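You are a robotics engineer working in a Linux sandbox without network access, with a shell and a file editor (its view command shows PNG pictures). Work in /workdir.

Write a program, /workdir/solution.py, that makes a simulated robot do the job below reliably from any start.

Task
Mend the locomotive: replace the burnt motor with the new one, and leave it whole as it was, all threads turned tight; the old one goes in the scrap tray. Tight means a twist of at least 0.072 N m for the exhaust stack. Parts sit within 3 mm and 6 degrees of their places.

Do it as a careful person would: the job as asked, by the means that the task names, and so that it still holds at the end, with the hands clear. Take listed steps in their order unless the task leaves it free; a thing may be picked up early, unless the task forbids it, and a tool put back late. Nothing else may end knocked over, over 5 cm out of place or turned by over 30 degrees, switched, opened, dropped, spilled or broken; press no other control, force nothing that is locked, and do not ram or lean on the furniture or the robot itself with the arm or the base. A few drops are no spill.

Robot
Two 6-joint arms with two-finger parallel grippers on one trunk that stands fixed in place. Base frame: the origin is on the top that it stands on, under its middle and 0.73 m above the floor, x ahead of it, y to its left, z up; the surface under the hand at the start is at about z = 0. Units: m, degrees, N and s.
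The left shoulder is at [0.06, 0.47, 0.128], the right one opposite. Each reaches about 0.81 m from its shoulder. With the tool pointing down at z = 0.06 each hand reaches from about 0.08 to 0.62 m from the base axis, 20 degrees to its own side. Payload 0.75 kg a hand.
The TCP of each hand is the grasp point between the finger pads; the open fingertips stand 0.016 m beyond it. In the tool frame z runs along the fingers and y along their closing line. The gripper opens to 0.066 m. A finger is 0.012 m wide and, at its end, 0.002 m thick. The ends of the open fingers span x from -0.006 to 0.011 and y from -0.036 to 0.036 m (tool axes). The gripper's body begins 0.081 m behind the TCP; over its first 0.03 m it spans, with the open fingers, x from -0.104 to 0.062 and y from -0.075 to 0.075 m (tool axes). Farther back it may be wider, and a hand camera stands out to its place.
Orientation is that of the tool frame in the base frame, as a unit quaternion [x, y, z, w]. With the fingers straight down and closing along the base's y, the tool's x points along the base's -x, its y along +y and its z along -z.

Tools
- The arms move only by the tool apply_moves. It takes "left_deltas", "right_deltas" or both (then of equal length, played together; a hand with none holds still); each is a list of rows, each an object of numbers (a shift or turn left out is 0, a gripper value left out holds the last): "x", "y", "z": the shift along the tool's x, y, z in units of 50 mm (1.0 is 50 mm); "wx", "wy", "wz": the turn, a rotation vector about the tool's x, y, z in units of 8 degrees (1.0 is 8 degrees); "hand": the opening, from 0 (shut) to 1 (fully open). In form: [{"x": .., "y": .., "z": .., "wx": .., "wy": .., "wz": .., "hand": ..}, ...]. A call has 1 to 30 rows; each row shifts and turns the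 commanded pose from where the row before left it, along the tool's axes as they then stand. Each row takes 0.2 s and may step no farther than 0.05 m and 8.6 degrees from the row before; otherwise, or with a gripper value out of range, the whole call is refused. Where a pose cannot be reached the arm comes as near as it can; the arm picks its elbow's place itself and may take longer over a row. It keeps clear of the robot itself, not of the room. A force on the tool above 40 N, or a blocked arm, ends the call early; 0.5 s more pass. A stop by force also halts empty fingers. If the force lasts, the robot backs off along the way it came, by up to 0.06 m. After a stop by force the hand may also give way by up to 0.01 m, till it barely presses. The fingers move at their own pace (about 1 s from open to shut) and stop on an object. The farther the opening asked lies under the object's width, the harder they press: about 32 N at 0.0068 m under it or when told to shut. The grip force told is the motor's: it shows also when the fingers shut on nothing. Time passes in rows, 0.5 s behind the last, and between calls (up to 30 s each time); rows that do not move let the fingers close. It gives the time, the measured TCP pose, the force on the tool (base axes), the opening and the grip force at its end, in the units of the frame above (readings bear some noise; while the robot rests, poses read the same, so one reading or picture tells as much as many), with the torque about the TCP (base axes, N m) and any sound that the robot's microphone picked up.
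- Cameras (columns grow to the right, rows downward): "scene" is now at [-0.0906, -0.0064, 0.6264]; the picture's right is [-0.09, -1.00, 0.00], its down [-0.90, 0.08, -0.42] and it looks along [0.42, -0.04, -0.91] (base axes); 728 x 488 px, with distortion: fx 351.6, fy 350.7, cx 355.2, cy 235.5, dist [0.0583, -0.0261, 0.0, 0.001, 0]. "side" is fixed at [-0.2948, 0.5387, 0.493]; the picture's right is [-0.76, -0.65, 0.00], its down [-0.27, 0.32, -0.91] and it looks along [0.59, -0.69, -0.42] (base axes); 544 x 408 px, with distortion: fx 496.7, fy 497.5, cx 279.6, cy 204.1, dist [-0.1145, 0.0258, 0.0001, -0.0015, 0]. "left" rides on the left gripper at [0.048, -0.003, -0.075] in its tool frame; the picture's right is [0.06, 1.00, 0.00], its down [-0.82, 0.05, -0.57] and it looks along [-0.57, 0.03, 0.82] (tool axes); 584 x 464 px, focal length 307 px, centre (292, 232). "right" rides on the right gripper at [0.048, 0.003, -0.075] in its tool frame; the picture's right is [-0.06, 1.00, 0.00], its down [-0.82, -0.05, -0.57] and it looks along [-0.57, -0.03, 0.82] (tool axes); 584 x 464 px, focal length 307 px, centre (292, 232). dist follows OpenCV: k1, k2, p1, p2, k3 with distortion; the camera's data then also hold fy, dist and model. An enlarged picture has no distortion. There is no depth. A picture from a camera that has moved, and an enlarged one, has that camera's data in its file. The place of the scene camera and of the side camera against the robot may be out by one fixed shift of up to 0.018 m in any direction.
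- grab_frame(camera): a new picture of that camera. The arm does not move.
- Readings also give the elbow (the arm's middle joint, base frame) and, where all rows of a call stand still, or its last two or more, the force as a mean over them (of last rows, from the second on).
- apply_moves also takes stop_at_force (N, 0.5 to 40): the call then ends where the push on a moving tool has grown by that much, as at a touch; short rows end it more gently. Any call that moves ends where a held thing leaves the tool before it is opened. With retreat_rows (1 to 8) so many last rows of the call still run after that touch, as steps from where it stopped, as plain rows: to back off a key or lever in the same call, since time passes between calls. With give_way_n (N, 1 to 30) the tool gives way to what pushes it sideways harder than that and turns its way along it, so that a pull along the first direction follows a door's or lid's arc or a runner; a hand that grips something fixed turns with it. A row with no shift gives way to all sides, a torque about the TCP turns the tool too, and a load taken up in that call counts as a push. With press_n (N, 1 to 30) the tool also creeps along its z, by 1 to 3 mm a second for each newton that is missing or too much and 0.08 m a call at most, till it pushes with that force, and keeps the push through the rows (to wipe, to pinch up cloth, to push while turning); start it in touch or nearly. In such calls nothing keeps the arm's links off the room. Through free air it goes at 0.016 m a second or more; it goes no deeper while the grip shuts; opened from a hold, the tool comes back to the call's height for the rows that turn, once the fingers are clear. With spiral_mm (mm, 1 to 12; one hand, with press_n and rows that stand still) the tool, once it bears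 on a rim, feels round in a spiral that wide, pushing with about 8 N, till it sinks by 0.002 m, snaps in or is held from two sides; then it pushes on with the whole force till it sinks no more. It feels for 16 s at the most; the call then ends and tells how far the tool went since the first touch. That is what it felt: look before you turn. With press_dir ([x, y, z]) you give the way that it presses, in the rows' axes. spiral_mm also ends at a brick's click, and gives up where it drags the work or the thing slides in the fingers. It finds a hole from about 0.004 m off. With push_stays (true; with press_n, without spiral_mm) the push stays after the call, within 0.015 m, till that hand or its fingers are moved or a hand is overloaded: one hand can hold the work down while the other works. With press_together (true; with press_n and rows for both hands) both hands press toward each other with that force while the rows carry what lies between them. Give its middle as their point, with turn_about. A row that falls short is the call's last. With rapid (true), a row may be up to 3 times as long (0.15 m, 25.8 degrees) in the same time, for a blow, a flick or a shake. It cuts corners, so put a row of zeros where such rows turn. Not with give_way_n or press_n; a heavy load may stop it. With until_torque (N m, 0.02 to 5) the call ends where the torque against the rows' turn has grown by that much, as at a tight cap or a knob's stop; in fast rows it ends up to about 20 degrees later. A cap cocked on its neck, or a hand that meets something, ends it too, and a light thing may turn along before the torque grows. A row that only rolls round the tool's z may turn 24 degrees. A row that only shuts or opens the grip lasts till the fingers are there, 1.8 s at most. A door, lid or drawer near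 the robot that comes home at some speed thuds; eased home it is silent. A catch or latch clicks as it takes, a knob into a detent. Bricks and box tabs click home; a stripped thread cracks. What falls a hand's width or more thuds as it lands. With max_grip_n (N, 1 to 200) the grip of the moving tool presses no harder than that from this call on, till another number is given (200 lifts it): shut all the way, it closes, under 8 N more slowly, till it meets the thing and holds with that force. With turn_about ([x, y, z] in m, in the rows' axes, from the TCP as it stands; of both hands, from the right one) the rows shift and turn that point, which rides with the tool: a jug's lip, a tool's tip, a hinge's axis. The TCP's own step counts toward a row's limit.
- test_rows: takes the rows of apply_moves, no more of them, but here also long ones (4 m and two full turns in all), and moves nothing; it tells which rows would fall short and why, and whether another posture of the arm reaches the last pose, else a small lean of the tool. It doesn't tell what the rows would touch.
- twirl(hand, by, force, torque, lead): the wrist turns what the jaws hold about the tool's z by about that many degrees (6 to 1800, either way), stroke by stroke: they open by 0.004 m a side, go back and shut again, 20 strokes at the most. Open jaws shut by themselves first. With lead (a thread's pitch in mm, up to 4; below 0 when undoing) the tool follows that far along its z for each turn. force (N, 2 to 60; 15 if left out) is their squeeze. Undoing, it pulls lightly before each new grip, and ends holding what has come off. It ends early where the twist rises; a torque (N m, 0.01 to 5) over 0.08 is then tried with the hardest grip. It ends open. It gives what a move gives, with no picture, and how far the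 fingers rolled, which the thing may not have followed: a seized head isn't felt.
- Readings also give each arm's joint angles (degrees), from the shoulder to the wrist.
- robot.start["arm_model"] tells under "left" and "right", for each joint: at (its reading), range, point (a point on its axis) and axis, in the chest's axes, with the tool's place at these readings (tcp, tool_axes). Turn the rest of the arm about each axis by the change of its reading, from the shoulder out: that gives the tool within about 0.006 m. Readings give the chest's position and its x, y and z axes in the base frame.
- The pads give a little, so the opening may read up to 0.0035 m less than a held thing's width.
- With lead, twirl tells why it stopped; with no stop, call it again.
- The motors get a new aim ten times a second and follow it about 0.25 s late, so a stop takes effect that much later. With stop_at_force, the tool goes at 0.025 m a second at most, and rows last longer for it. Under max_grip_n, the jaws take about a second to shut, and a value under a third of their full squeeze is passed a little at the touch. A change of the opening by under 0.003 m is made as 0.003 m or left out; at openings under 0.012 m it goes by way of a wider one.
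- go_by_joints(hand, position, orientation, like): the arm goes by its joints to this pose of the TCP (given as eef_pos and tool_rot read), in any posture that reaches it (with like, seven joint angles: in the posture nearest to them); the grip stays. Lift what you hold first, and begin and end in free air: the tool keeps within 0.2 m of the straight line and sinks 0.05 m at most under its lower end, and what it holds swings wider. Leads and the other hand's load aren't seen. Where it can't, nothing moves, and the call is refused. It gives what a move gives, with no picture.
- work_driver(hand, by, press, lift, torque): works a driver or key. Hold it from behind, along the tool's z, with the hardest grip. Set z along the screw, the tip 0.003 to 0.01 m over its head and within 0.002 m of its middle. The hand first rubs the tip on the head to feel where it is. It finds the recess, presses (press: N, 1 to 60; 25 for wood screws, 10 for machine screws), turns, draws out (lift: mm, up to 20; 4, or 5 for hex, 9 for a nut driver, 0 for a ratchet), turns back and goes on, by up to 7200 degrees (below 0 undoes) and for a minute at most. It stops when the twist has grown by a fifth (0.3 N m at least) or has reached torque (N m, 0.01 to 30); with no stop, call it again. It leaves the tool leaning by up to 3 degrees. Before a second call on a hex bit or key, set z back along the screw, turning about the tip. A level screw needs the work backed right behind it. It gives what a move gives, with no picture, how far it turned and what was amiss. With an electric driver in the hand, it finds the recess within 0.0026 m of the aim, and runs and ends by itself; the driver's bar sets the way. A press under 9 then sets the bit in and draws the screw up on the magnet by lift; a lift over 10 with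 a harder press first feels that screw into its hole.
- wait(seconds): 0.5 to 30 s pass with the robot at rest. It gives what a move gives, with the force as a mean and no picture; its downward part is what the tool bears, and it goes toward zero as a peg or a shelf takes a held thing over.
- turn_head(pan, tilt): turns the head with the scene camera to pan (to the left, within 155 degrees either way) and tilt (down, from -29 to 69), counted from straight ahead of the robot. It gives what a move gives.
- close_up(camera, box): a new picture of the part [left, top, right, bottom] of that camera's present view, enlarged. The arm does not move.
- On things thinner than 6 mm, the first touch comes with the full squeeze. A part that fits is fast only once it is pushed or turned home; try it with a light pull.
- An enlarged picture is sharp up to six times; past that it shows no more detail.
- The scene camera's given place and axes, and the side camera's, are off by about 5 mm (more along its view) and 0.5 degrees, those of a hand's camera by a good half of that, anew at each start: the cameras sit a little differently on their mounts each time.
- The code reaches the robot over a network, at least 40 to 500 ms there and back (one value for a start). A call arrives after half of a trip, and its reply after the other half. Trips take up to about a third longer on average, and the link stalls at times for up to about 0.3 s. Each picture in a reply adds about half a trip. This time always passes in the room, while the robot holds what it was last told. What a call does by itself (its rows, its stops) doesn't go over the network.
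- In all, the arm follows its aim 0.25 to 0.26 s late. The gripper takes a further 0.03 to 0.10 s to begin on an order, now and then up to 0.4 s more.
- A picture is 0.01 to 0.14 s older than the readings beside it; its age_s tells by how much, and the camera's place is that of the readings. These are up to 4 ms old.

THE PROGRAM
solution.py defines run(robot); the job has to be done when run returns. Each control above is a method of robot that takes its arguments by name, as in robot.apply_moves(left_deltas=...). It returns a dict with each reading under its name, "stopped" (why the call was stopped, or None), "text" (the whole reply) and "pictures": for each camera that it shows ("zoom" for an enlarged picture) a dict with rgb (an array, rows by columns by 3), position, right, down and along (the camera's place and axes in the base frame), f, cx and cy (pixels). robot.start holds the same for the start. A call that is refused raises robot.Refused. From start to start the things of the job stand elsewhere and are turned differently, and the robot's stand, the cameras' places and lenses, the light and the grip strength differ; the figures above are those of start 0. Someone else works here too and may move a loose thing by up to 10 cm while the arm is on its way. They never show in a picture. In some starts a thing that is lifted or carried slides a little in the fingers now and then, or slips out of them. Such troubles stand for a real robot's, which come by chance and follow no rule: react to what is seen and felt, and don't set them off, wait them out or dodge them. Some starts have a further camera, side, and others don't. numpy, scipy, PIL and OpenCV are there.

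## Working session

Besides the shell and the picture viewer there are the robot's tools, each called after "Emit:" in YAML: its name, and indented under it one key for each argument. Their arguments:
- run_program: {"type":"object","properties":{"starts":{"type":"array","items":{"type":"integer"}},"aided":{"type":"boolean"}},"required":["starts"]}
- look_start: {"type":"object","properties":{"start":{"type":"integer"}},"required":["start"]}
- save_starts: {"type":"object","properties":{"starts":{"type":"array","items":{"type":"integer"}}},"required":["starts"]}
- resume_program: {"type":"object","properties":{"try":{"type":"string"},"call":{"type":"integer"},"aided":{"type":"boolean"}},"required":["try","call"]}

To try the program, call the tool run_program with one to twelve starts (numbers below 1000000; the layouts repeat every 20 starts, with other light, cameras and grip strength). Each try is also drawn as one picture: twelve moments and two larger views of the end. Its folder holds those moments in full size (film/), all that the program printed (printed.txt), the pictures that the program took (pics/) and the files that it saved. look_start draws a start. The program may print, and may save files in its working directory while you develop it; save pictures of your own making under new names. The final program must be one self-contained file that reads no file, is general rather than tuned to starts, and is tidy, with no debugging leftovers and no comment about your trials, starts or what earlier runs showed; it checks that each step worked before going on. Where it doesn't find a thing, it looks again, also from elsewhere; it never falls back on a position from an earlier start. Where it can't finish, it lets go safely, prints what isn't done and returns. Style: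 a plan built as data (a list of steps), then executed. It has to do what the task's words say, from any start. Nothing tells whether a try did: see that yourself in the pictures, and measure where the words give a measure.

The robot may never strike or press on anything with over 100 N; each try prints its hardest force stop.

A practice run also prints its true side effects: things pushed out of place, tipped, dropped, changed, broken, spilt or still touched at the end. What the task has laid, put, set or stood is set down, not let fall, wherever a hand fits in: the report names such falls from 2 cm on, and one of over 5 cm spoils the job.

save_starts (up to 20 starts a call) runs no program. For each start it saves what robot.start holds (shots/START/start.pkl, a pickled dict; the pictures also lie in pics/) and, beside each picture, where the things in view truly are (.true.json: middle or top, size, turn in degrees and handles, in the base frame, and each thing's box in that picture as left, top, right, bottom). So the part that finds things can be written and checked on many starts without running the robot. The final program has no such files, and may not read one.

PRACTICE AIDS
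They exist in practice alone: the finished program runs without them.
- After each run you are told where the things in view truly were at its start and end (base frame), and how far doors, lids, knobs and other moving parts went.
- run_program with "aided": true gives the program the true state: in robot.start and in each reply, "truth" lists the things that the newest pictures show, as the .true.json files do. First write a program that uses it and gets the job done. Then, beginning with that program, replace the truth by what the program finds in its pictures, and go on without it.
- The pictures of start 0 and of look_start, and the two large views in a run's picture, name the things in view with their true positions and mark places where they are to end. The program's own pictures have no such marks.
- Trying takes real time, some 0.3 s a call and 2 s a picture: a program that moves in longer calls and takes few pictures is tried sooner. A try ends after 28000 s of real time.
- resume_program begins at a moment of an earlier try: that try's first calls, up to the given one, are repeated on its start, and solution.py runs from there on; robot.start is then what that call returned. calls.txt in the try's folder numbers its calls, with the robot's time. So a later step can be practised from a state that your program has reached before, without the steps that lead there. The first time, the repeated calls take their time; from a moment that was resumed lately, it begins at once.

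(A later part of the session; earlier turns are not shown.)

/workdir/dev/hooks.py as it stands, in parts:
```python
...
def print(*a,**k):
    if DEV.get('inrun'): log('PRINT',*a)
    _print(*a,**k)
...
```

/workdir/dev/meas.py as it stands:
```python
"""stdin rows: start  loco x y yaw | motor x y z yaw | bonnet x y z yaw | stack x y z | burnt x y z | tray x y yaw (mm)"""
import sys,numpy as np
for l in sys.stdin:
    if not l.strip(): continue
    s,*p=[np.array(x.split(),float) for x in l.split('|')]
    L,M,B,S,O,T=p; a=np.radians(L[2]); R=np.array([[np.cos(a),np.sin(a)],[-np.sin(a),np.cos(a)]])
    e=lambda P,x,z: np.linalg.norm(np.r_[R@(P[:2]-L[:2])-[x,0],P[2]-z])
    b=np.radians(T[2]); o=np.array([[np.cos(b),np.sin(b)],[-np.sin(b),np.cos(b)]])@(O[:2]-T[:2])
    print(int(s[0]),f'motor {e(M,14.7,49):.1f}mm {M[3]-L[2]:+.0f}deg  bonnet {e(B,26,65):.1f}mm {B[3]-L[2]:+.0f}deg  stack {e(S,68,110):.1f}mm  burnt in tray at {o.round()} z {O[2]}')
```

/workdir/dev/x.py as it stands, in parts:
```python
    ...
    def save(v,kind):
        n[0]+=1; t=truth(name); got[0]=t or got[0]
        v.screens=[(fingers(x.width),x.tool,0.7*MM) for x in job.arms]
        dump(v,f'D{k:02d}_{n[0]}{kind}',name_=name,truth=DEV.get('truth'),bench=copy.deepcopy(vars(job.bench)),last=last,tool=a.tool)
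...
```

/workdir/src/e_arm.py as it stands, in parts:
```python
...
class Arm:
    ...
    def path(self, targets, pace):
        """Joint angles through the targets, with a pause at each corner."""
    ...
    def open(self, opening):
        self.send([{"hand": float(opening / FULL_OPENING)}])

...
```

```bash
cd /workdir; python dev/meas.py <<'E'
212|233 -42 -114|226 -55 49 -114|222 -66 65 -114|205 -104 110|288 -300 15|294 -303 -112
213|404 -96 -57|411 -109 49 -57|418 -118 65 -57|441 -153 110|317 -348 15|320 -348 -115
214|216 -1 -155|203 -7 49 -155|193 -12 65 -155|155 -29 110|298 -277 15|301 -278 -85
215|296 -58 -70|301 -72 49 -68|305 -83 65 -70|320 -122 110|282 -304 15|284 -304 -81
216|283 -40 -121|275 -53 49 -120|270 -62 65 -121|248 -99 110|209 -330 15|213 -328 -110
217|324 -80 -22|338 -86 49 -22|348 -89 65 -22|388 -105 110|353 -355 15|355 -355 -83
218|261 -97 -38|273 -105 49 -38|282 -113 65 -38|314 -138 110|342 -347 15|345 -348 -107
219|281 -24 -127|273 -36 49 -127|266 -44 65 -127|241 -78 110|289 -333 15|294 -333 -95
220|220 -36 -68|226 -49 49 -68|230 -60 65 -68|246 -99 110|254 -275 15|258 -271 -107
221|162 -57 -85|164 -71 49 -86|165 -83 65 -85|168 -125 110|250 -306 15|254 -305 -88
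222|184 -68 -72|187 -82 49 -72|192 -93 65 -72|205 -133 110|153 -296 15|155 -291 -91
223|246 -39 -115|240 -52 49 -115|235 -63 65 -115|217 -100 110|359 -283 15|362 -283 -84
E
python - <<'E'
from PIL import Image, ImageDraw
import glob
for name,rs in (('a',[f'runs/053_start{k}' for k in range(212,224)]),('b',[f'runs/052_start{k}' for k in range(200,212)])):
    M=Image.new('RGB',(640*3,400*4))
    for i,r in enumerate(rs):
        im=Image.open(sorted(glob.glob(r+'/film/*.png'))[-1]).convert('RGB')
        ImageDraw.Draw(im).text((5,385),r,fill=(255,255,0))
        M.paste(im,(640*(i%3),400*(i//3)))
    M.save(f'dev/ends_{name}.png')
E
tail -30 runs/053_start214/calls.txt | cut -c1-260; grep -n "twirl" runs/053_start216/calls.txt | cut -c1-300
```

```text
212 motor 1.1mm +0deg  bonnet 0.5mm +0deg  stack 0.4mm  burnt in tray at [-1. -7.] z 15.0
213 motor 1.2mm +0deg  bonnet 0.3mm +0deg  stack 0.0mm  burnt in tray at [ 1. -3.] z 15.0
214 motor 0.4mm +0deg  bonnet 0.6mm +0deg  stack 1.0mm  burnt in tray at [-1. -3.] z 15.0
215 motor 0.2mm +2deg  bonnet 0.6mm +0deg  stack 0.7mm  burnt in tray at [-0. -2.] z 15.0
216 motor 0.6mm +1deg  bonnet 0.5mm +0deg  stack 0.7mm  burnt in tray at [ 3. -3.] z 15.0
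217 motor 0.6mm +0deg  bonnet 0.7mm +0deg  stack 1.1mm  burnt in tray at [-0. -2.] z 15.0
218 motor 1.1mm +0deg  bonnet 0.5mm +0deg  stack 1.0mm  burnt in tray at [-0. -3.] z 15.0
219 motor 0.9mm +0deg  bonnet 1.0mm +0deg  stack 1.0mm  burnt in tray at [ 0. -5.] z 15.0
220 motor 0.8mm +0deg  bonnet 0.3mm +0deg  stack 0.5mm  burnt in tray at [ 5. -3.] z 15.0
221 motor 1.0mm -1deg  bonnet 0.7mm +0deg  stack 0.3mm  burnt in tray at [ 1. -4.] z 15.0
222 motor 1.5mm +0deg  bonnet 0.3mm +0deg  stack 0.3mm  burnt in tray at [ 5. -2.] z 15.0
223 motor 0.4mm +0deg  bonnet 0.4mm +0deg  stack 0.7mm  burnt in tray at [-0. -3.] z 15.0
659 1490.0 s apply_moves
660 1491.0 s apply_moves
661 1494.3 s apply_moves
662 1495.1 s apply_moves
663 1496.3 s apply_moves
664 1504.9 s apply_moves
665 1505.8 s apply_moves
666 1509.2 s apply_moves
667 1510.4 s apply_moves
668 1518.5 s apply_moves
669 1519.5 s apply_moves
670 1522.9 s apply_moves
671 1523.6 s apply_moves
672 1524.8 s apply_moves
673 1532.0 s apply_moves
674 1532.9 s apply_moves
675 1536.3 s apply_moves
676 1537.5 s apply_moves
677 1540.2 s apply_moves
678 1540.9 s apply_moves
679 1541.7 s apply_moves
680 1542.5 s apply_moves
681 1543.3 s apply_moves
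682 1544.2 s apply_moves
683 1544.9 s apply_moves
684 1545.7 s apply_moves
685 1546.7 s apply_moves
686 1552.1 s apply_moves
687 1552.2 s close_up
688 1558.2 s apply_moves
```

View /workdir/dev/ends_a.png

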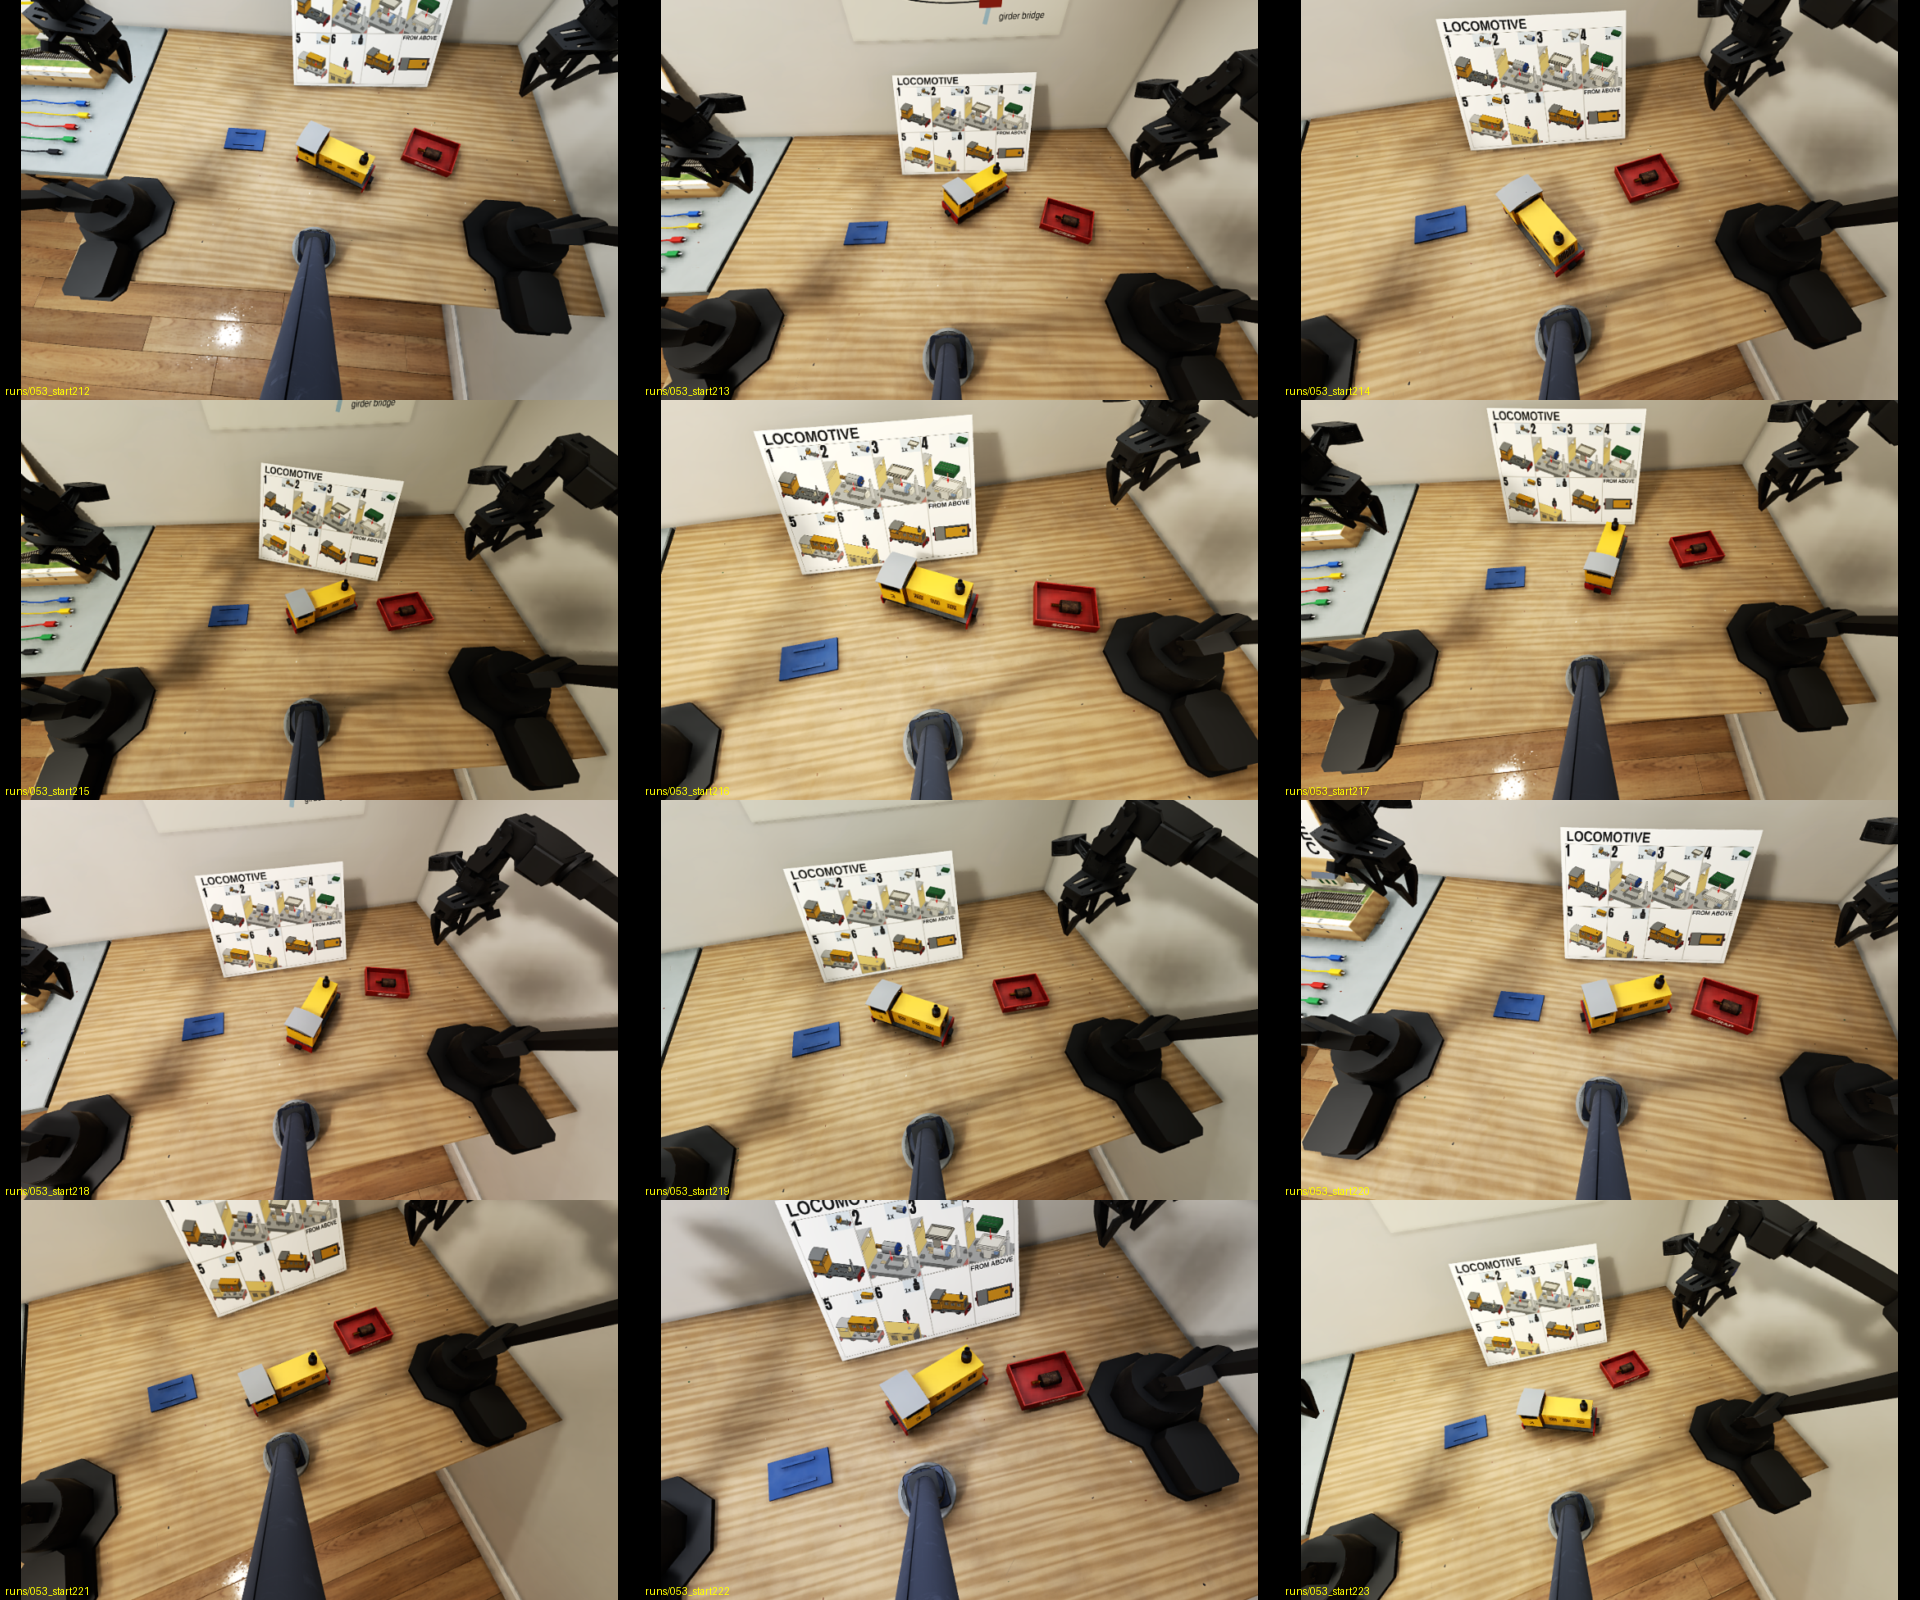

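```bash
cd /workdir; sed -n 1660,2027p solution.py
```

```text
    def lift(self):
        self.arm.go(self.arm.stretched(shifted(self.arm.tool, z=0.02)), pace=0.006)
        self.bench.astray.discard(self.held)
        self.check_hold(self.arm.view())

    def face_bonnet(self):
        """Turns the bonnet's pose end for end if the dark hole in its top shows at the other end."""
        view, T = self.screen(self.arm.view(), BONNET), self.bench.at[BONNET]
        ends = np.array([[42, 0, 54], [-42, 0, 54]]) * MM
        if view.shows(SHAPES[BONNET], T, ends).all():
            front, back = (view.image[v, u].sum() for u, v in view.project(carry(T, ends)).astype(int))
            self.bench.at[BONNET] = T @ HALF_TURN if back < 0.35 * front else T

    def pick(self, name, rather):
        """Takes a part up, with that arm if it can."""
        arm = self.arm if name in self.bench.astray else self.choose(name, rather)[0]
        for _ in self.arms:
            self.use(arm)
            self.find(self.bench.owner(name))
            if self.bench.owner(name) == BONNET:
                self.face_bonnet()
            arm, lie, grip = self.choose(name, rather)
            if arm is self.arm:
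                break
        else:
            raise Trouble(f"the {name} has moved out of the {self.arm.side} hand's reach")
        if name not in self.bench.fitted:
            self.bench.put(name, lie)
            if not grip:
                self.nudge(name)
        if not grip:
            raise Trouble(f"neither hand can get at the {name}")
        if name in self.bench.astray:
            self.missed.append(lie @ grip.pose)
        self.reach_for(name, grip)
        self.grasp(name, grip.width)
        self.missed, aside = [], self.bench.from_under(name)
        self.hold(name, grip)
        if aside.any():
            arm.go(shifted(arm.tool, *aside + 2 * MM * Z), pace=0.003, learn=False)
        if name not in (CLIP, STACK) or gap(self.bench.seat(name), arm.tool @ self.in_hand)[0] > 0.01:
            arm.go(shifted(arm.tool, z=0.011), pace=0.003, learn=False)
        elif not self.comes_off():
            raise Trouble(f"the {name} does not come off")
        self.lift()

    def fetch(self, name, arm=None):
        """Gets a part well into a hand (that arm's, if one is named); if need be, puts it down and takes it anew."""
        for _ in range(6):
            self.pick(name, arm or self.arm)
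            if arm in (None, self.arm) and self.well_held():
                return
            self.park(arm or self.arm)
        raise Trouble(f"the {name} does not come to sit well in the hand")

    def release(self):
        arm, name, self.held = self.arm, self.held, None
        arm.relax()
        self.bench.put(name, arm.tool @ self.in_hand)
        arm.open(opening_for(self.width))
        out = way_out(arm.tool, carry(self.bench.at[name], SHAPES[name].corners))
        arm.go(arm.stretched(shifted(arm.tool, *out)), pace=0.008)

    def set_down(self, place):
        T, corners = self.arm.stretched(shifted(place @ inv(self.in_hand), z=0.009)), [SHAPES[self.held].corners]
        self.travel(shifted(T, z=lowest(place, corners) + 0.009 - lowest(T @ self.in_hand, corners)))
        self.check_hold()
        self.arm.lower(0.03)
        self.release()

    def free_spot(self, corners, hands):
        """A clear place near at hand for a part with these corners, and for each (arm, tool pose) at it."""
        obstacles, here, boxes, spots = self.bench.obstacles(), self.arm.tool, hand_boxes(opening_for(self.width)), []
        (_, giving), (taker, taking) = hands
        for x, y in product(np.arange(0.02, 0.55, 0.015), np.arange(-0.44, 0.45, 0.015)):
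            spans = [arm.span(pose([x, y, 0])) for arm, _ in hands]
            if REACH[0] < min(spans) and max(spans) < REACH[1]:
                cost = abs(norm([x, y] - here[:2, 3]) - 0.04) + 3 * max(0, max(spans) - 0.48)
                spots += [(cost + 0.0005 * abs(wrap(yaw + heading(giving) - heading(here))), x, y, yaw)
                          for yaw in range(0, 360, 30)]

        def rooms(T):
            yield clearance(obstacles, T, [corners]) - 0.008
            for arm, tool in hands:
                yield clearance(obstacles, T @ tool, boxes)
                yield arm.elbow_room(obstacles, T)
                yield clearance(obstacles, shifted(T @ tool, z=0.14), boxes)
            yield REACH[1] + 0.008 - taker.span(T)
            yield float(all(arm.gets_to(T @ tool) for arm, tool in hands))
            yield float(taker.gets_to(taker.drawn_in(T @ taking, taker.span(T @ taking) - 0.012)))

        best, most = None, 0.008
        for _, x, y, yaw in sorted(spots):
            T = pose([x, y, 0], spin("z", yaw))
            if all(room > most for room in rooms(T)):
                best, most = T, min(rooms(T))
                if most > 0.027:
                    break
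        if best is None:
            raise Trouble(f"there is no room to put the {self.held} down")
        return best

    def park(self, taker):
        """Puts the held part on the table, as near to upright as the grip allows, where that arm can take it again."""
        name, grip = self.held, Grip(inv(self.in_hand), self.width)
        _, lie, rest = best_rest(name, grip)
        _, twin, again = (ways_to_take(name, rest) or [(0, lie, grip)])[0]
        hands = [(self.arm, lie @ grip.pose), (taker, twin @ again.pose)]
        spot = self.free_spot(carry(rest, SHAPES[name].corners), hands)
        self.set_down(spot @ lie)
        if lean(lie) > 3:
            self.bench.put(name, spot @ rest)
            self.bench.lose(name)

    def offer(self):
        """Lowers the held part by sight till it rests in its seat."""
        arm, name = self.arm, self.held
        entry = PARTS[name].entry

        def at_height(height):
            return self.bench.seat(name) @ pose([0, 0, height]) @ inv(self.in_hand)

        def hover():
            return arm.true_tool(arm.nodded(arm.joints_at(at_height(entry - 1 * MM), arm.q), -4.5 * MM))

        def look():
            view = arm.view()
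            self.check_hold(view)
            if not self.well_held():
                raise Trouble(f"the {name} has slid in the fingers")
            return self.sight(LOCO, FINE, view=view)

        if name == BONNET:
            self.find(LOCO)
            self.travel(at_height(0.085) @ pose([0.003, 0, 0]))
            arm.settle(at_height(0.085) @ pose([0.003, 0, 0]), 1.5 * MM)
            arm.go(at_height(0.047) @ pose([0.003, 0, 0]), pace=0.006)
            look()
            arm.settle(at_height(0.036), 1 * MM, 0.04)
        else:
            self.travel(at_height(0.03))
            if not look():
                raise Trouble("the locomotive is not where it was")
        for slack in (0, 0.4 * MM, 0.8 * MM):
            arm.go(hover(), pace=0.005)
            look()
            arm.settle(hover(), 0.5 * MM, self.in_hand[2, 3])
            arm.lower(entry + 0.012)
            self.check_hold(arm.view())
            if self.over_seat() < PARTS[name].proud + slack:
                return
        raise Trouble(f"the {name} does not go into its seat")

    def confirm(self, name, slack=0.0):
        """Sees whether the part sits in its seat, or at most that much higher; tells how high."""
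        self.bench.put(name, shifted(self.bench.seat(name), z=slack / 2))
        self.bench.lose(name)
        self.travel(self.vantage(LOCO), opening=FULL_OPENING)
        view = self.arm.view(carry(self.bench.at[LOCO], SHAPES[LOCO].corners))
        if not self.sight(LOCO, FINE, view=view):
            raise Trouble("the locomotive is not where it was")
        # The clip's rim is all parallel edges, which a wider search would take for one another.
        wider = [] if name == CLIP else [UNSEATED]
        if not self.sight(name, SEATED, *wider, view=view):
            raise Trouble(f"the {name} does not show at its place")
        rise = np.clip(self.bench.at[name][2, 3] - self.bench.seat(name)[2, 3], 0, slack)
        distance, angle = gap(shifted(self.bench.seat(name), z=rise), self.bench.at[name])
        if distance > 3.3 * MM or angle > 4:
            raise Trouble(f"the {name} does not sit right")
        self.bench.fit(name)
        return rise

    def regrip(self, name, roll, rise):
        """Opens round a part that is so far up its thread, rolls the wrist to that angle and shuts again."""
        arm, seat, grip = self.arm, self.bench.seat(name), PARTS[name].grip
        arm.open(opening_for(grip.width))
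        arm.roll(roll)
        arm.settle(seat @ pose([0, 0, rise], spin("z", heading(arm.tool) - heading(seat))) @ grip.pose, 1.2 * MM)
        self.grasp(name, grip.width)

    def make_ready(self, name):
        """Fits again what belongs under a part, if that has had to come out."""
        for below in BUILD[:BUILD.index(name)]:
            self.fit(below)

    # The steps

    def bring_near(self, name):
        worker = self.worker()
        arm, _, grip = self.choose(name, worker)
        if arm is not worker or not grip:
            self.pick(name, worker)
            self.park(worker)

    def unscrew(self, name):
        if name not in self.bench.fitted:
            return
        grip = PARTS[name].grip
        self.use(self.worker())
        self.find(LOCO)
        self.reach_for(name, grip)
        for stroke in range(12):
            self.regrip(name, SWING, min(stroke / 6, 1) * THREAD_LENGTH)
            self.arm.roll(-SWING)
            if stroke >= 6:
                self.bench.put(name, self.arm.tool @ inv(grip.pose))
                self.hold(name, grip)
                if self.comes_off():
                    break
        else:
            raise Trouble(f"the {name} does not come off")
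        self.lift()
        self.park(self.arm)

    def lay_aside(self, name):
        if name in self.bench.fitted:
            self.pick(name, self.worker())
            self.park(self.arm)

    def scrap(self, name):
        def berth():
            return level(self.bench.at[TRAY]) @ pose([0.007, 0, 0.004])

        over = berth() @ PARTS[name].grip.pose
        self.use(next((arm for arm in self.arms if arm.gets_to(over)), self.nearer_arm(over)))
        self.find(TRAY)
        self.fetch(name, self.arm)
        self.travel(self.arm.stretched(shifted(berth() @ inv(self.in_hand), z=0.045)))
        if not self.sight(TRAY, FINE, MOVED):
            self.find(TRAY)
        self.set_down(berth())
        self.find(name)
        middle = SHAPES[name].middle
        if (abs(carry(inv(berth()) @ self.bench.at[name], middle) - middle) > [0.03, 0.025, 0.008]).any():
            raise Trouble(f"the {name} does not lie in the tray")
        self.bench.astray.discard(name)

    def fit(self, name):
        if name in self.bench.fitted:
            return
        self.make_ready(name)
        self.fetch(name, self.worker())
        self.link.snapped = False
        self.offer()
        home = name != CLIP or self.arm.press(34)
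        self.release()
        if not home:
            self.bench.lose(name)
            raise Trouble(f"the {name} does not snap home")
        self.confirm(name)

    def screw_on(self, name):
        if name not in self.bench.fitted:
            self.make_ready(name)
            self.fetch(name, self.worker())
            self.offer()
            self.release()
        arm, grip, idle = self.arm, PARTS[name].grip, [0.03]
        rise = self.confirm(name, THREAD_LENGTH)
        self.reach_for(name, Grip(shifted(grip.pose, z=rise), grip.width))
        for stroke in range(12):
            self.regrip(name, -SWING, max(rise - stroke * STROKE_LEAD, 0))
            if not arm.roll(SWING - 25, step=11, until_torque=0.05):
                idle.append(arm["torque"][2])
            elif arm.wring(np.median(idle) + 0.1):
                break
        else:
            raise Trouble(f"the {name} does not come tight")
        arm.open(opening_for(grip.width))
        self.confirm(name)

    def stand_clear(self):
        for arm in self.arms[::-1]:
            self.arm = arm
            self.withdraw()

    # When something goes wrong

    def empty_hand(self):
        """Notes a part that has slipped out, puts down one that is still held, and opens the fingers."""
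        arm, name = self.arm, self.held
        arm.call("wait", seconds=1)
        if name and not self.gripping():
            arm.shut(PARTS[name].squeeze)
            self.bench.astray.add(name)
            self.width = arm.width
            if arm.width < 2 * MM:
                T = arm.tool @ self.in_hand
                place = carry(T, SHAPES[name].middle)
                foot = self.bench.surface(place, place * [1, 1, 0], name)
                self.bench.put(name, shifted(SHAPES[name].laid(-Z, T[:3, :3]), *foot))
                self.held = None
        if self.held:
            self.park(arm)
        else:
            arm.relax()
            arm.open(min(FULL_OPENING, arm.width + 0.014))

    def find_locomotive(self):
        """Sees whether the locomotive has moved; a lost part may lie on it and hide too much of it to tell."""
        places = dict(self.bench.at)
        try:
            self.find(LOCO)
        except Trouble:
            if not self.bench.astray:
                raise
            self.bench.at = places

    def recover(self):
        """Empties the hand, stands each part that has gone astray on the table again, and checks the locomotive."""
        self.empty_hand()
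        if self.arm is self.arms[0] and self.arm.calibrated:
            self.find_locomotive()
        for name in sorted(self.bench.astray):
            self.fetch(name)
            self.park(self.arm)
        if NEW_MOTOR in self.bench.fitted and STACK not in self.bench.fitted:
            self.use(self.worker())
            self.confirm(self.bench.fitted[-1])

    def give_up(self):
        """Puts down what is held and takes the hands away, as far as that can be done."""
        for action in (self.empty_hand, self.stand_clear):
            try:
                action()
            except Trouble as trouble:
                print(f"While stopping, {trouble}.")


PLAN = [
    ("find the things", Job.survey),
    ("put the new motor within reach", Job.bring_near, NEW_MOTOR),
    ("unscrew the exhaust stack", Job.unscrew, STACK),
    ("lift off the bonnet", Job.lay_aside, BONNET),
    ("lift out the battery pack", Job.lay_aside, BATTERY),
    ("pull off the motor clip", Job.lay_aside, CLIP),
    ("put the burnt motor in the scrap tray", Job.scrap, OLD_MOTOR),
    ("fit the new motor", Job.fit, NEW_MOTOR),
    ("press the motor clip home", Job.fit, CLIP),
    ("fit the battery pack", Job.fit, BATTERY),
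    ("fit the bonnet", Job.fit, BONNET),
    ("screw the exhaust stack on tight", Job.screw_on, STACK),
    ("take the hands away", Job.stand_clear),
]
TRIES = 8


def attempt(job, title, step, *things):
    for tried in range(TRIES):
        try:
            if tried:
                job.recover()
            step(job, *things)
            return True
        except Trouble as trouble:
            print(f"Trying to {title}: {trouble}.")
    return False


def run(robot):
    job = Job(robot)
    for done, entry in enumerate(PLAN):
        if not attempt(job, *entry):
            job.give_up()
            print("Not done: " + "; ".join(title for title, *_ in PLAN[done:]) + ".")
            return
    print("The locomotive is mended.")
```

```bash
cd /workdir; ls runs/053_start213/pics | wc -l; ls runs/053_start213/pics | tr '\n' ' ' | cut -c1-2500; echo; grep -n "def wring" -A32 solution.py; cat runs/053_start213/printed.txt | head; ls runs/053_start213/film
```

```text
162
000_left.json 000_left.png 000_right.json 000_right.png 000_scene.json 000_scene.png 000_side.json 000_side.png 004_scene.json 004_scene.png 005_scene.json 005_scene.png 006_zoom.json 006_zoom.png 007_left.json 007_left.png 010_zoom.json 010_zoom.png 013_zoom.json 013_zoom.png 016_zoom.json 016_zoom.png 019_zoom.json 019_zoom.png 022_zoom.json 022_zoom.png 024_zoom.json 024_zoom.png 027_zoom.json 027_zoom.png 037_left.json 037_left.png 058_right.json 058_right.png 061_zoom.json 061_zoom.png 063_zoom.json 063_zoom.png 066_zoom.json 066_zoom.png 068_zoom.json 068_zoom.png 071_zoom.json 071_zoom.png 073_zoom.json 073_zoom.png 076_zoom.json 076_zoom.png 119_zoom.json 119_zoom.png 121_right.json 121_right.png 140_zoom.json 140_zoom.png 142_right.json 142_right.png 150_right.json 150_right.png 169_zoom.json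 169_zoom.png 171_zoom.json 171_zoom.png 180_right.json 180_right.png 198_zoom.json 198_zoom.png 200_right.json 200_right.png 205_right.json 205_right.png 207_right.json 207_right.png 225_zoom.json 225_zoom.png 228_zoom.json 228_zoom.png 230_right.json 230_right.png 238_right.json 238_right.png 242_right.json 242_right.png 256_zoom.json 256_zoom.png 259_zoom.json 259_zoom.png 261_zoom.json 261_zoom.png 266_right.json 266_right.png 269_right.json 269_right.png 272_right.json 272_right.png 285_right.json 285_right.png 290_zoom.json 290_zoom.png 293_zoom.json 293_zoom.png 296_zoom.json 296_zoom.png 304_right.json 304_right.png 308_right.json 308_right.png 310_right.json 310_right.png 322_right.json 322_right.png 335_zoom.json 335_zoom.png 337_zoom.json 337_zoom.png 342_zoom.json 342_zoom.png 352_right.json 352_right.png 354_right.json 354_right.png 356_right.json 356_right.png 366_right.json 366_right.png 372_zoom.json 372_zoom.png 374_zoom.json 374_zoom.png 375_right.json 375_right.png 377_zoom.json 377_zoom.png 384_right.json 384_right.png 386_zoom.json 386_zoom.png 390_right.json 390_right.png 394_right.json 394_right.png 410_right.json 410_right.png 416_zoom.json 416_zoom.png 418_zoom.json 418_zoom.png 420_zoom.json 420_zoom.png 428_right.json 428_right.png 430_right.json 430_right.png 432_right.json 432_right.png 442_right.json 442_right.png 447_zoom.json 447_zoom.png 450_zoom.json 450_zoom.png 500_zoom.json 500_zoom.png 

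1098:    def wring(self, enough):
1099-        """Rolls on by small steps till the twist is enough; tells whether it has come to that."""
1100-        twists = [0.0] * 3
1101-        for to in np.arange(np.degrees(self.aim[5]) * self.sense + 3, 170, 2)[:16]:
1102-            self.roll(to)
1103-            twists.append(self["torque"][2])
1104-            if np.mean(twists[-3:]) > enough:
1105-                return True
1106-        return False
1107-
1108-    def open(self, opening):
1109-        self.send([{"hand": float(opening / FULL_OPENING)}])
1110-
1111-    def shut(self, force):
1112-        if self.send([{"hand": 0.0}, STILL], max_grip_n=force):
1113-            self.send([{"hand": 0.0}, STILL], max_grip_n=force)
1114-
1115-    def view(self, points=None, margin=0.012):
1116-        """A picture from the hand's camera, enlarged round these points of the base frame."""
1117-        if points is None:
1118-            picture = self.link.picture(self.side)
1119-        else:
1120-            picture = self.link.framed(self.side, carry(inv(self.tool @ self.mount), points), margin)
1121-        return View(picture, self.tool @ self.mount)
1122-
1123-    def screen(self):
1124-        return fingers(self.width), self.tool, 0.7 * MM
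1125-
1126-    def find_camera(self):
1127-        """Finds how the camera sits on its mount from where the open fingers show."""
1128-        view = View(self.link.picture(self.side), self.mount)
1129-        fit = view.locate(finger_edges(self.width), np.eye(4), spread(3, 3, 0.3, 0.3))
1130-        if fit.score > 0.85:
The locomotive is mended.
00_0s.png
01_40s.png
02_64s.png
03_102s.png
04_160s.png
05_203s.png
06_288s.png
07_358s.png
08_508s.png
09_701s.png
10_778s.png
11_911s.png
```

View /workdir/dev/ends_b.png

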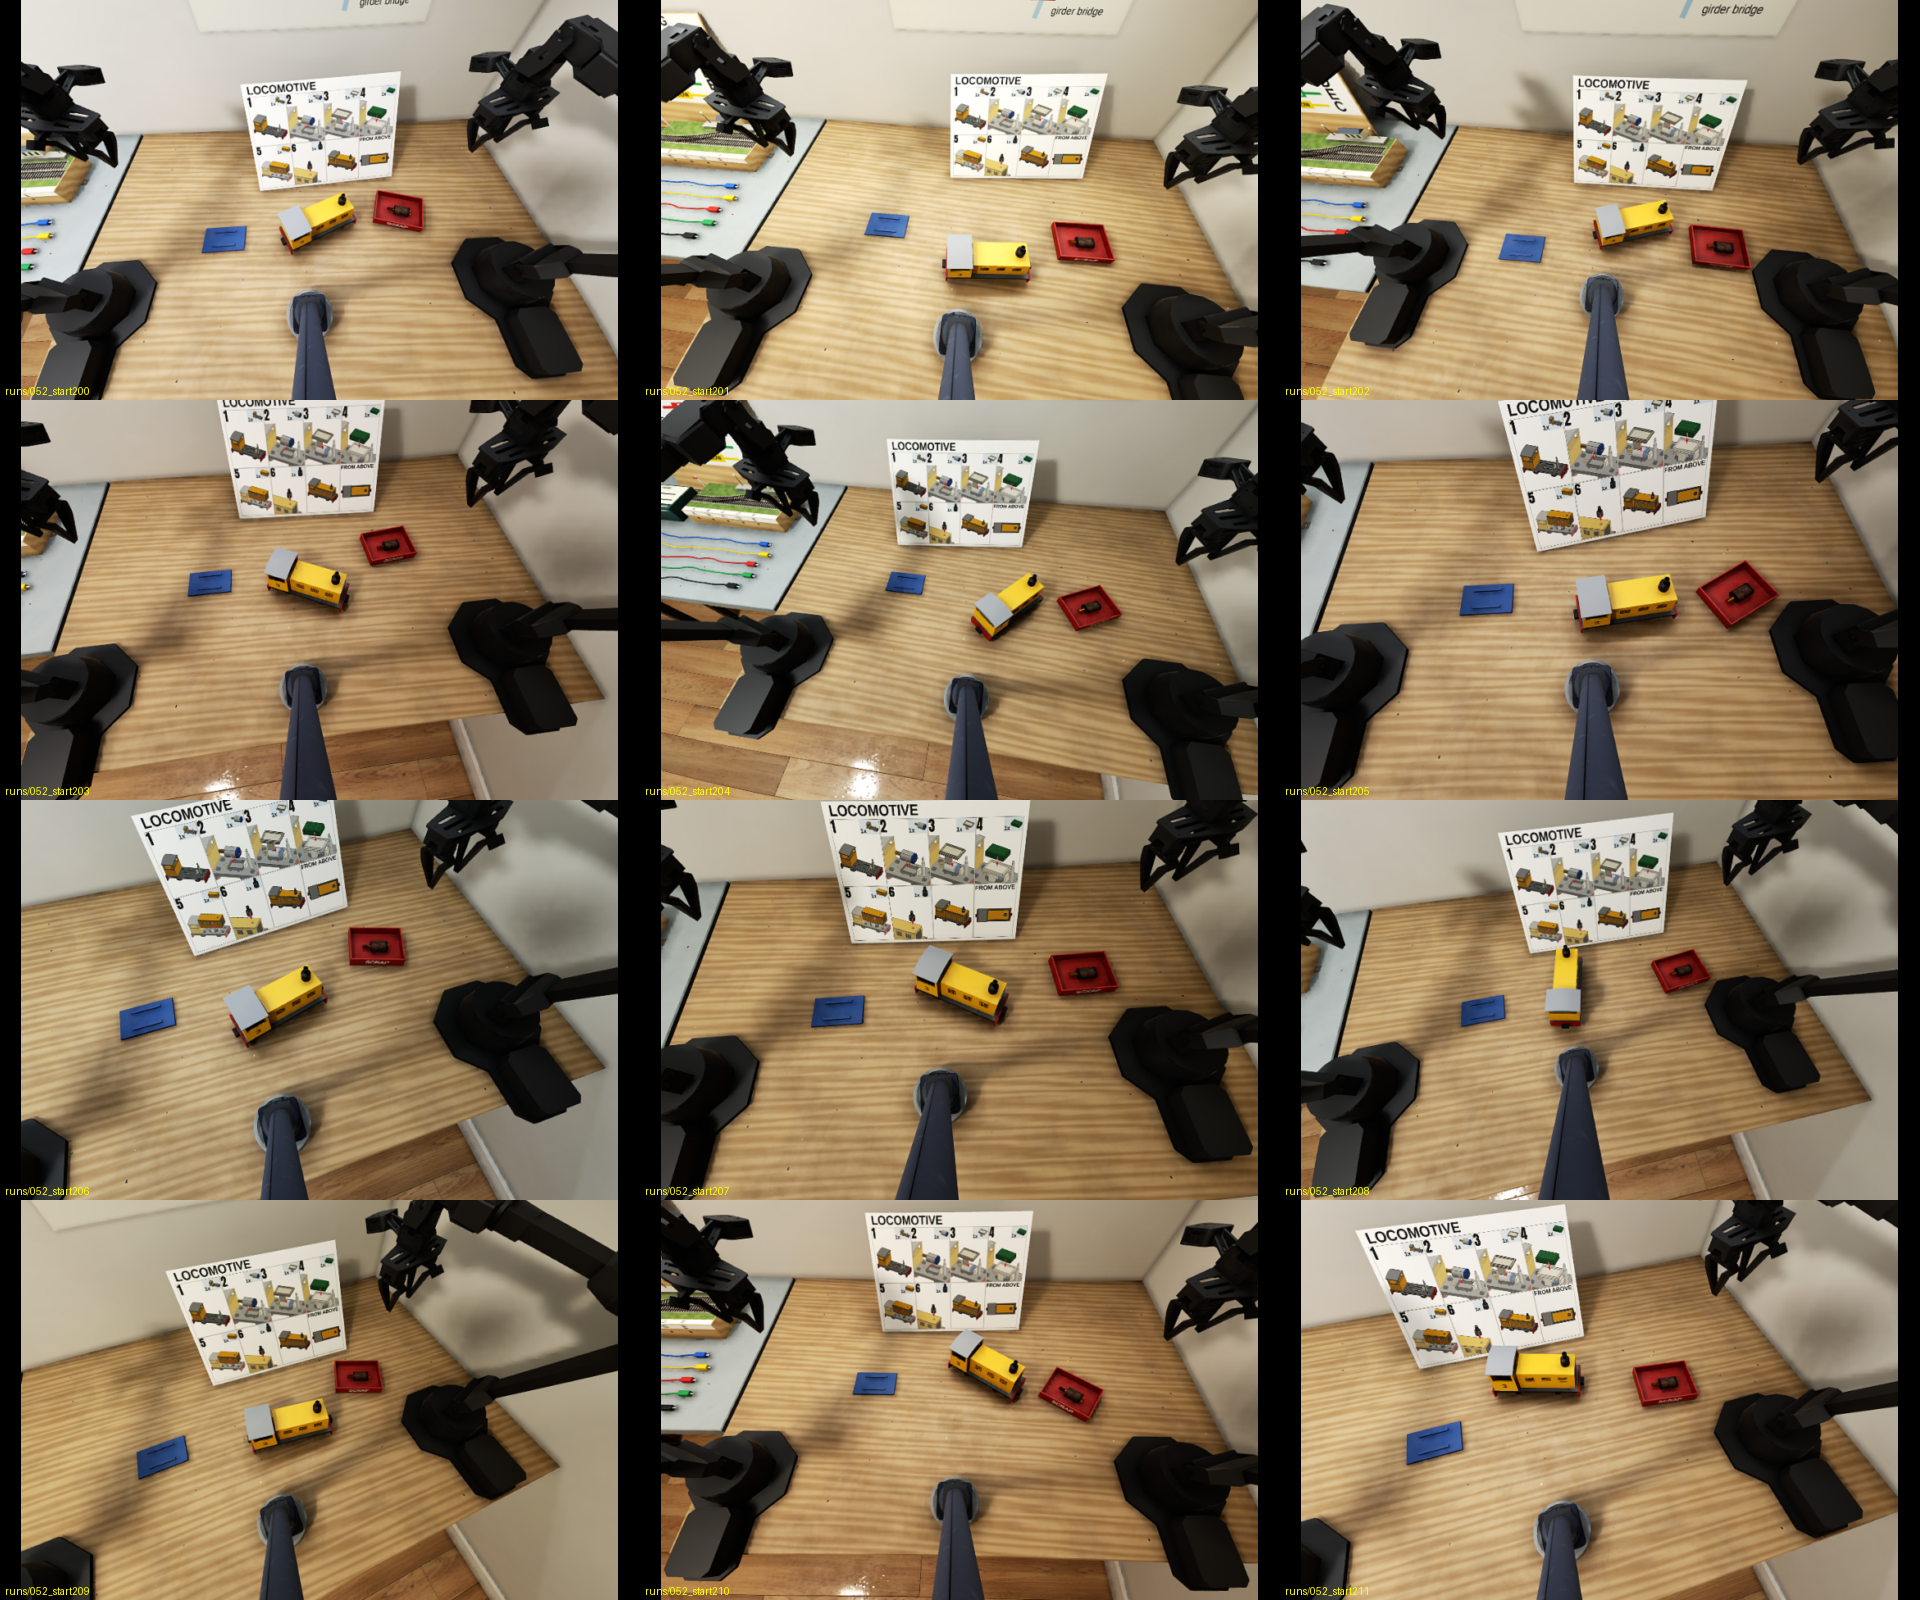

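```bash
cd /workdir; python - <<'E'
from PIL import Image, ImageDraw
import glob, numpy as np, cv2
M=Image.new('RGB',(480*4,400*3))
for i,k in enumerate(range(212,224)):
    r=f'runs/053_start{k}'
    best=None
    for f in sorted(glob.glob(r+'/pics/*_zoom.png')):
        a=np.array(Image.open(f).convert('RGB'))
        h=cv2.cvtColor(a,cv2.COLOR_RGB2HSV)
        g=((h[...,0]>50)&(h[...,0]<90)&(h[...,1]>90)&(h[...,2]>30)).mean()
        if g>0.02: best=f
    im=Image.open(best).convert('RGB'); im.thumbnail((480,400))
    ImageDraw.Draw(im).text((5,5),best[5:],fill=(255,0,0))
    M.paste(im,(480*(i%4),400*(i//4)))
M.save('dev/inside.png')
E
```

```text
(no output)
```

View /workdir/dev/inside.png

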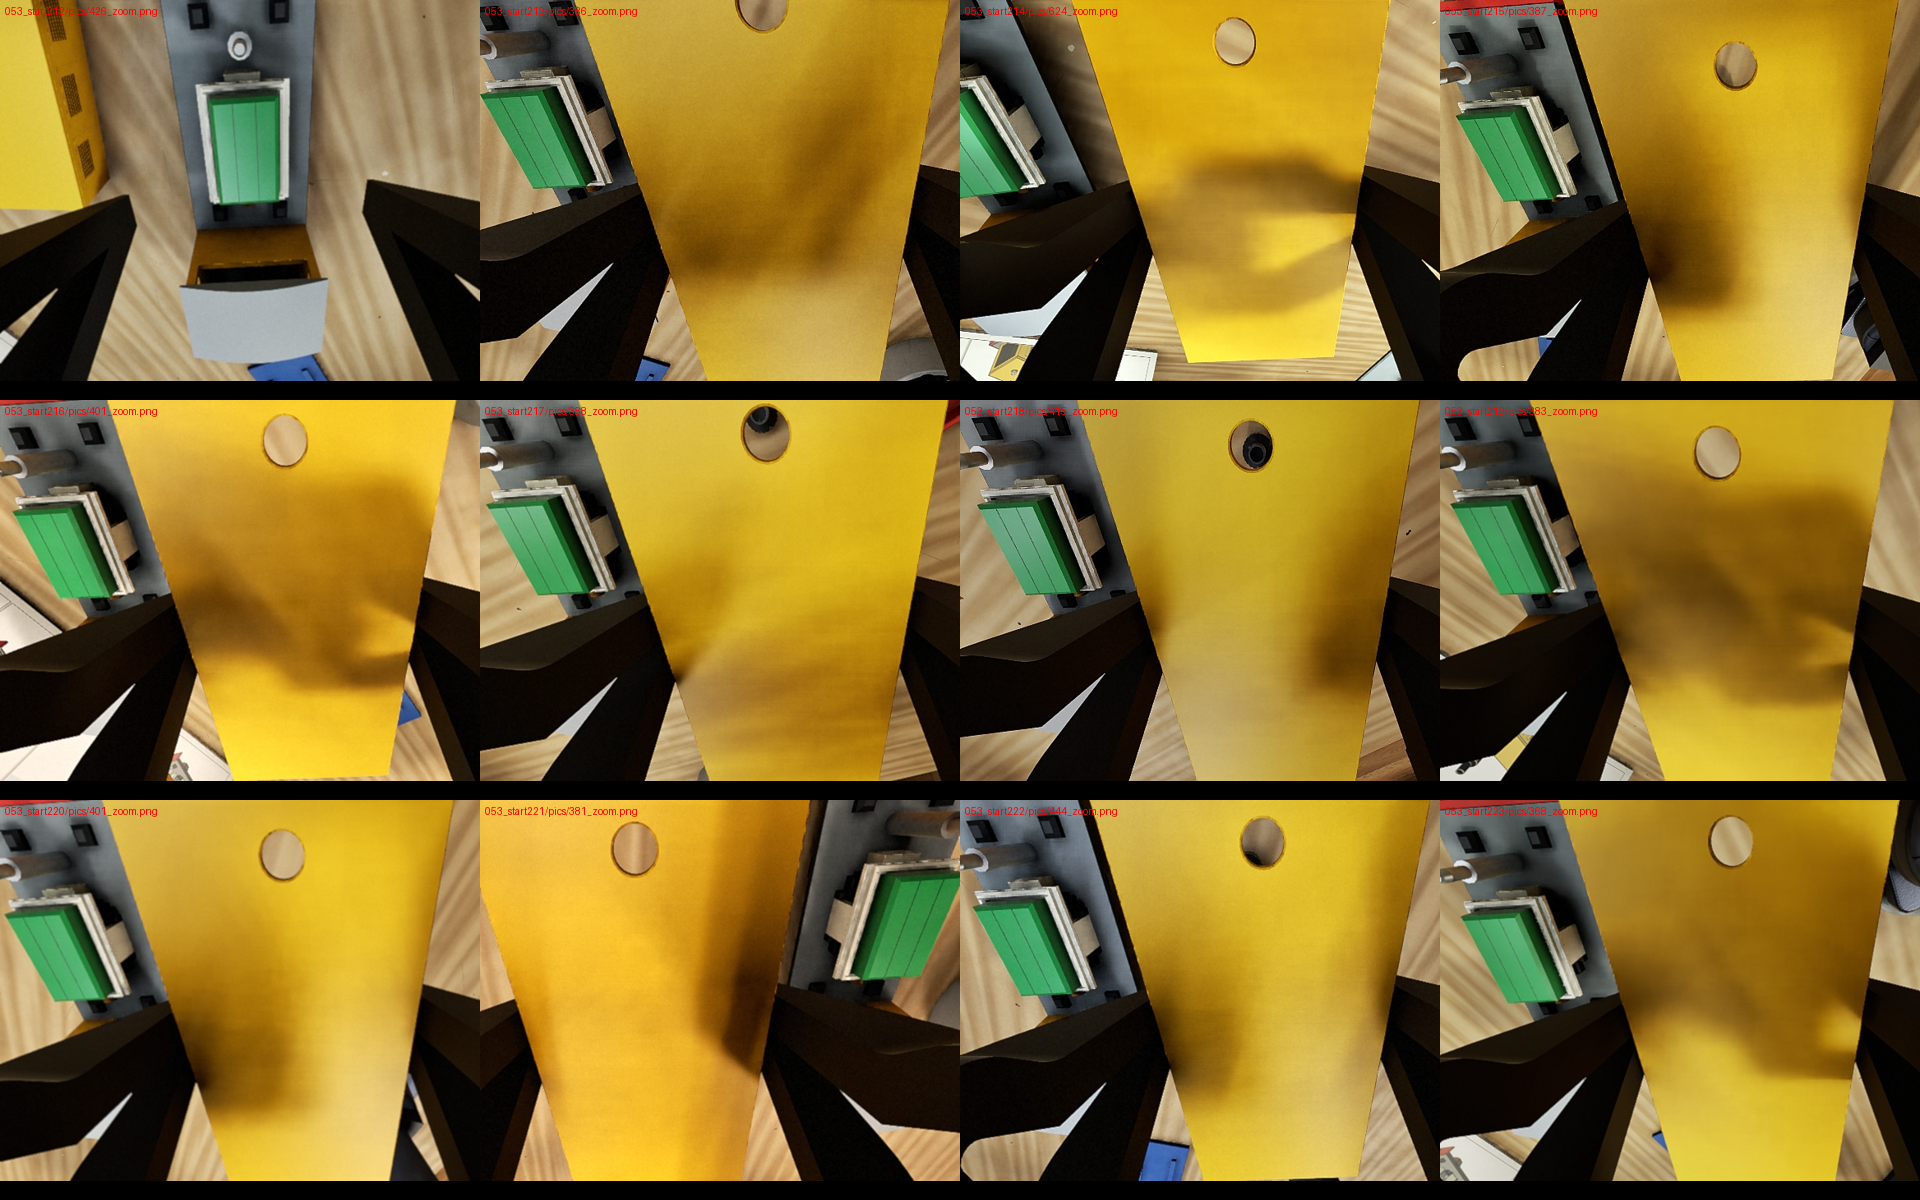

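```bash
cd /workdir; python - <<'E'
from PIL import Image, ImageDraw
import glob, os
fs=[f for f in sorted(glob.glob('runs/053_start216/pics/*.png')) if int(os.path.basename(f)[:3])>=425]
print(len(fs))
n=len(fs); W=7
M=Image.new('RGB',(280*W,225*((n+W-1)//W)))
for i,f in enumerate(fs):
    im=Image.open(f).convert('RGB'); im.thumbnail((280,225))
    ImageDraw.Draw(im).text((5,5),os.path.basename(f),fill=(255,0,0))
    M.paste(im,(280*(i%W),225*(i//W)))
M.save('dev/s216.png')
E
```

```text
40
```

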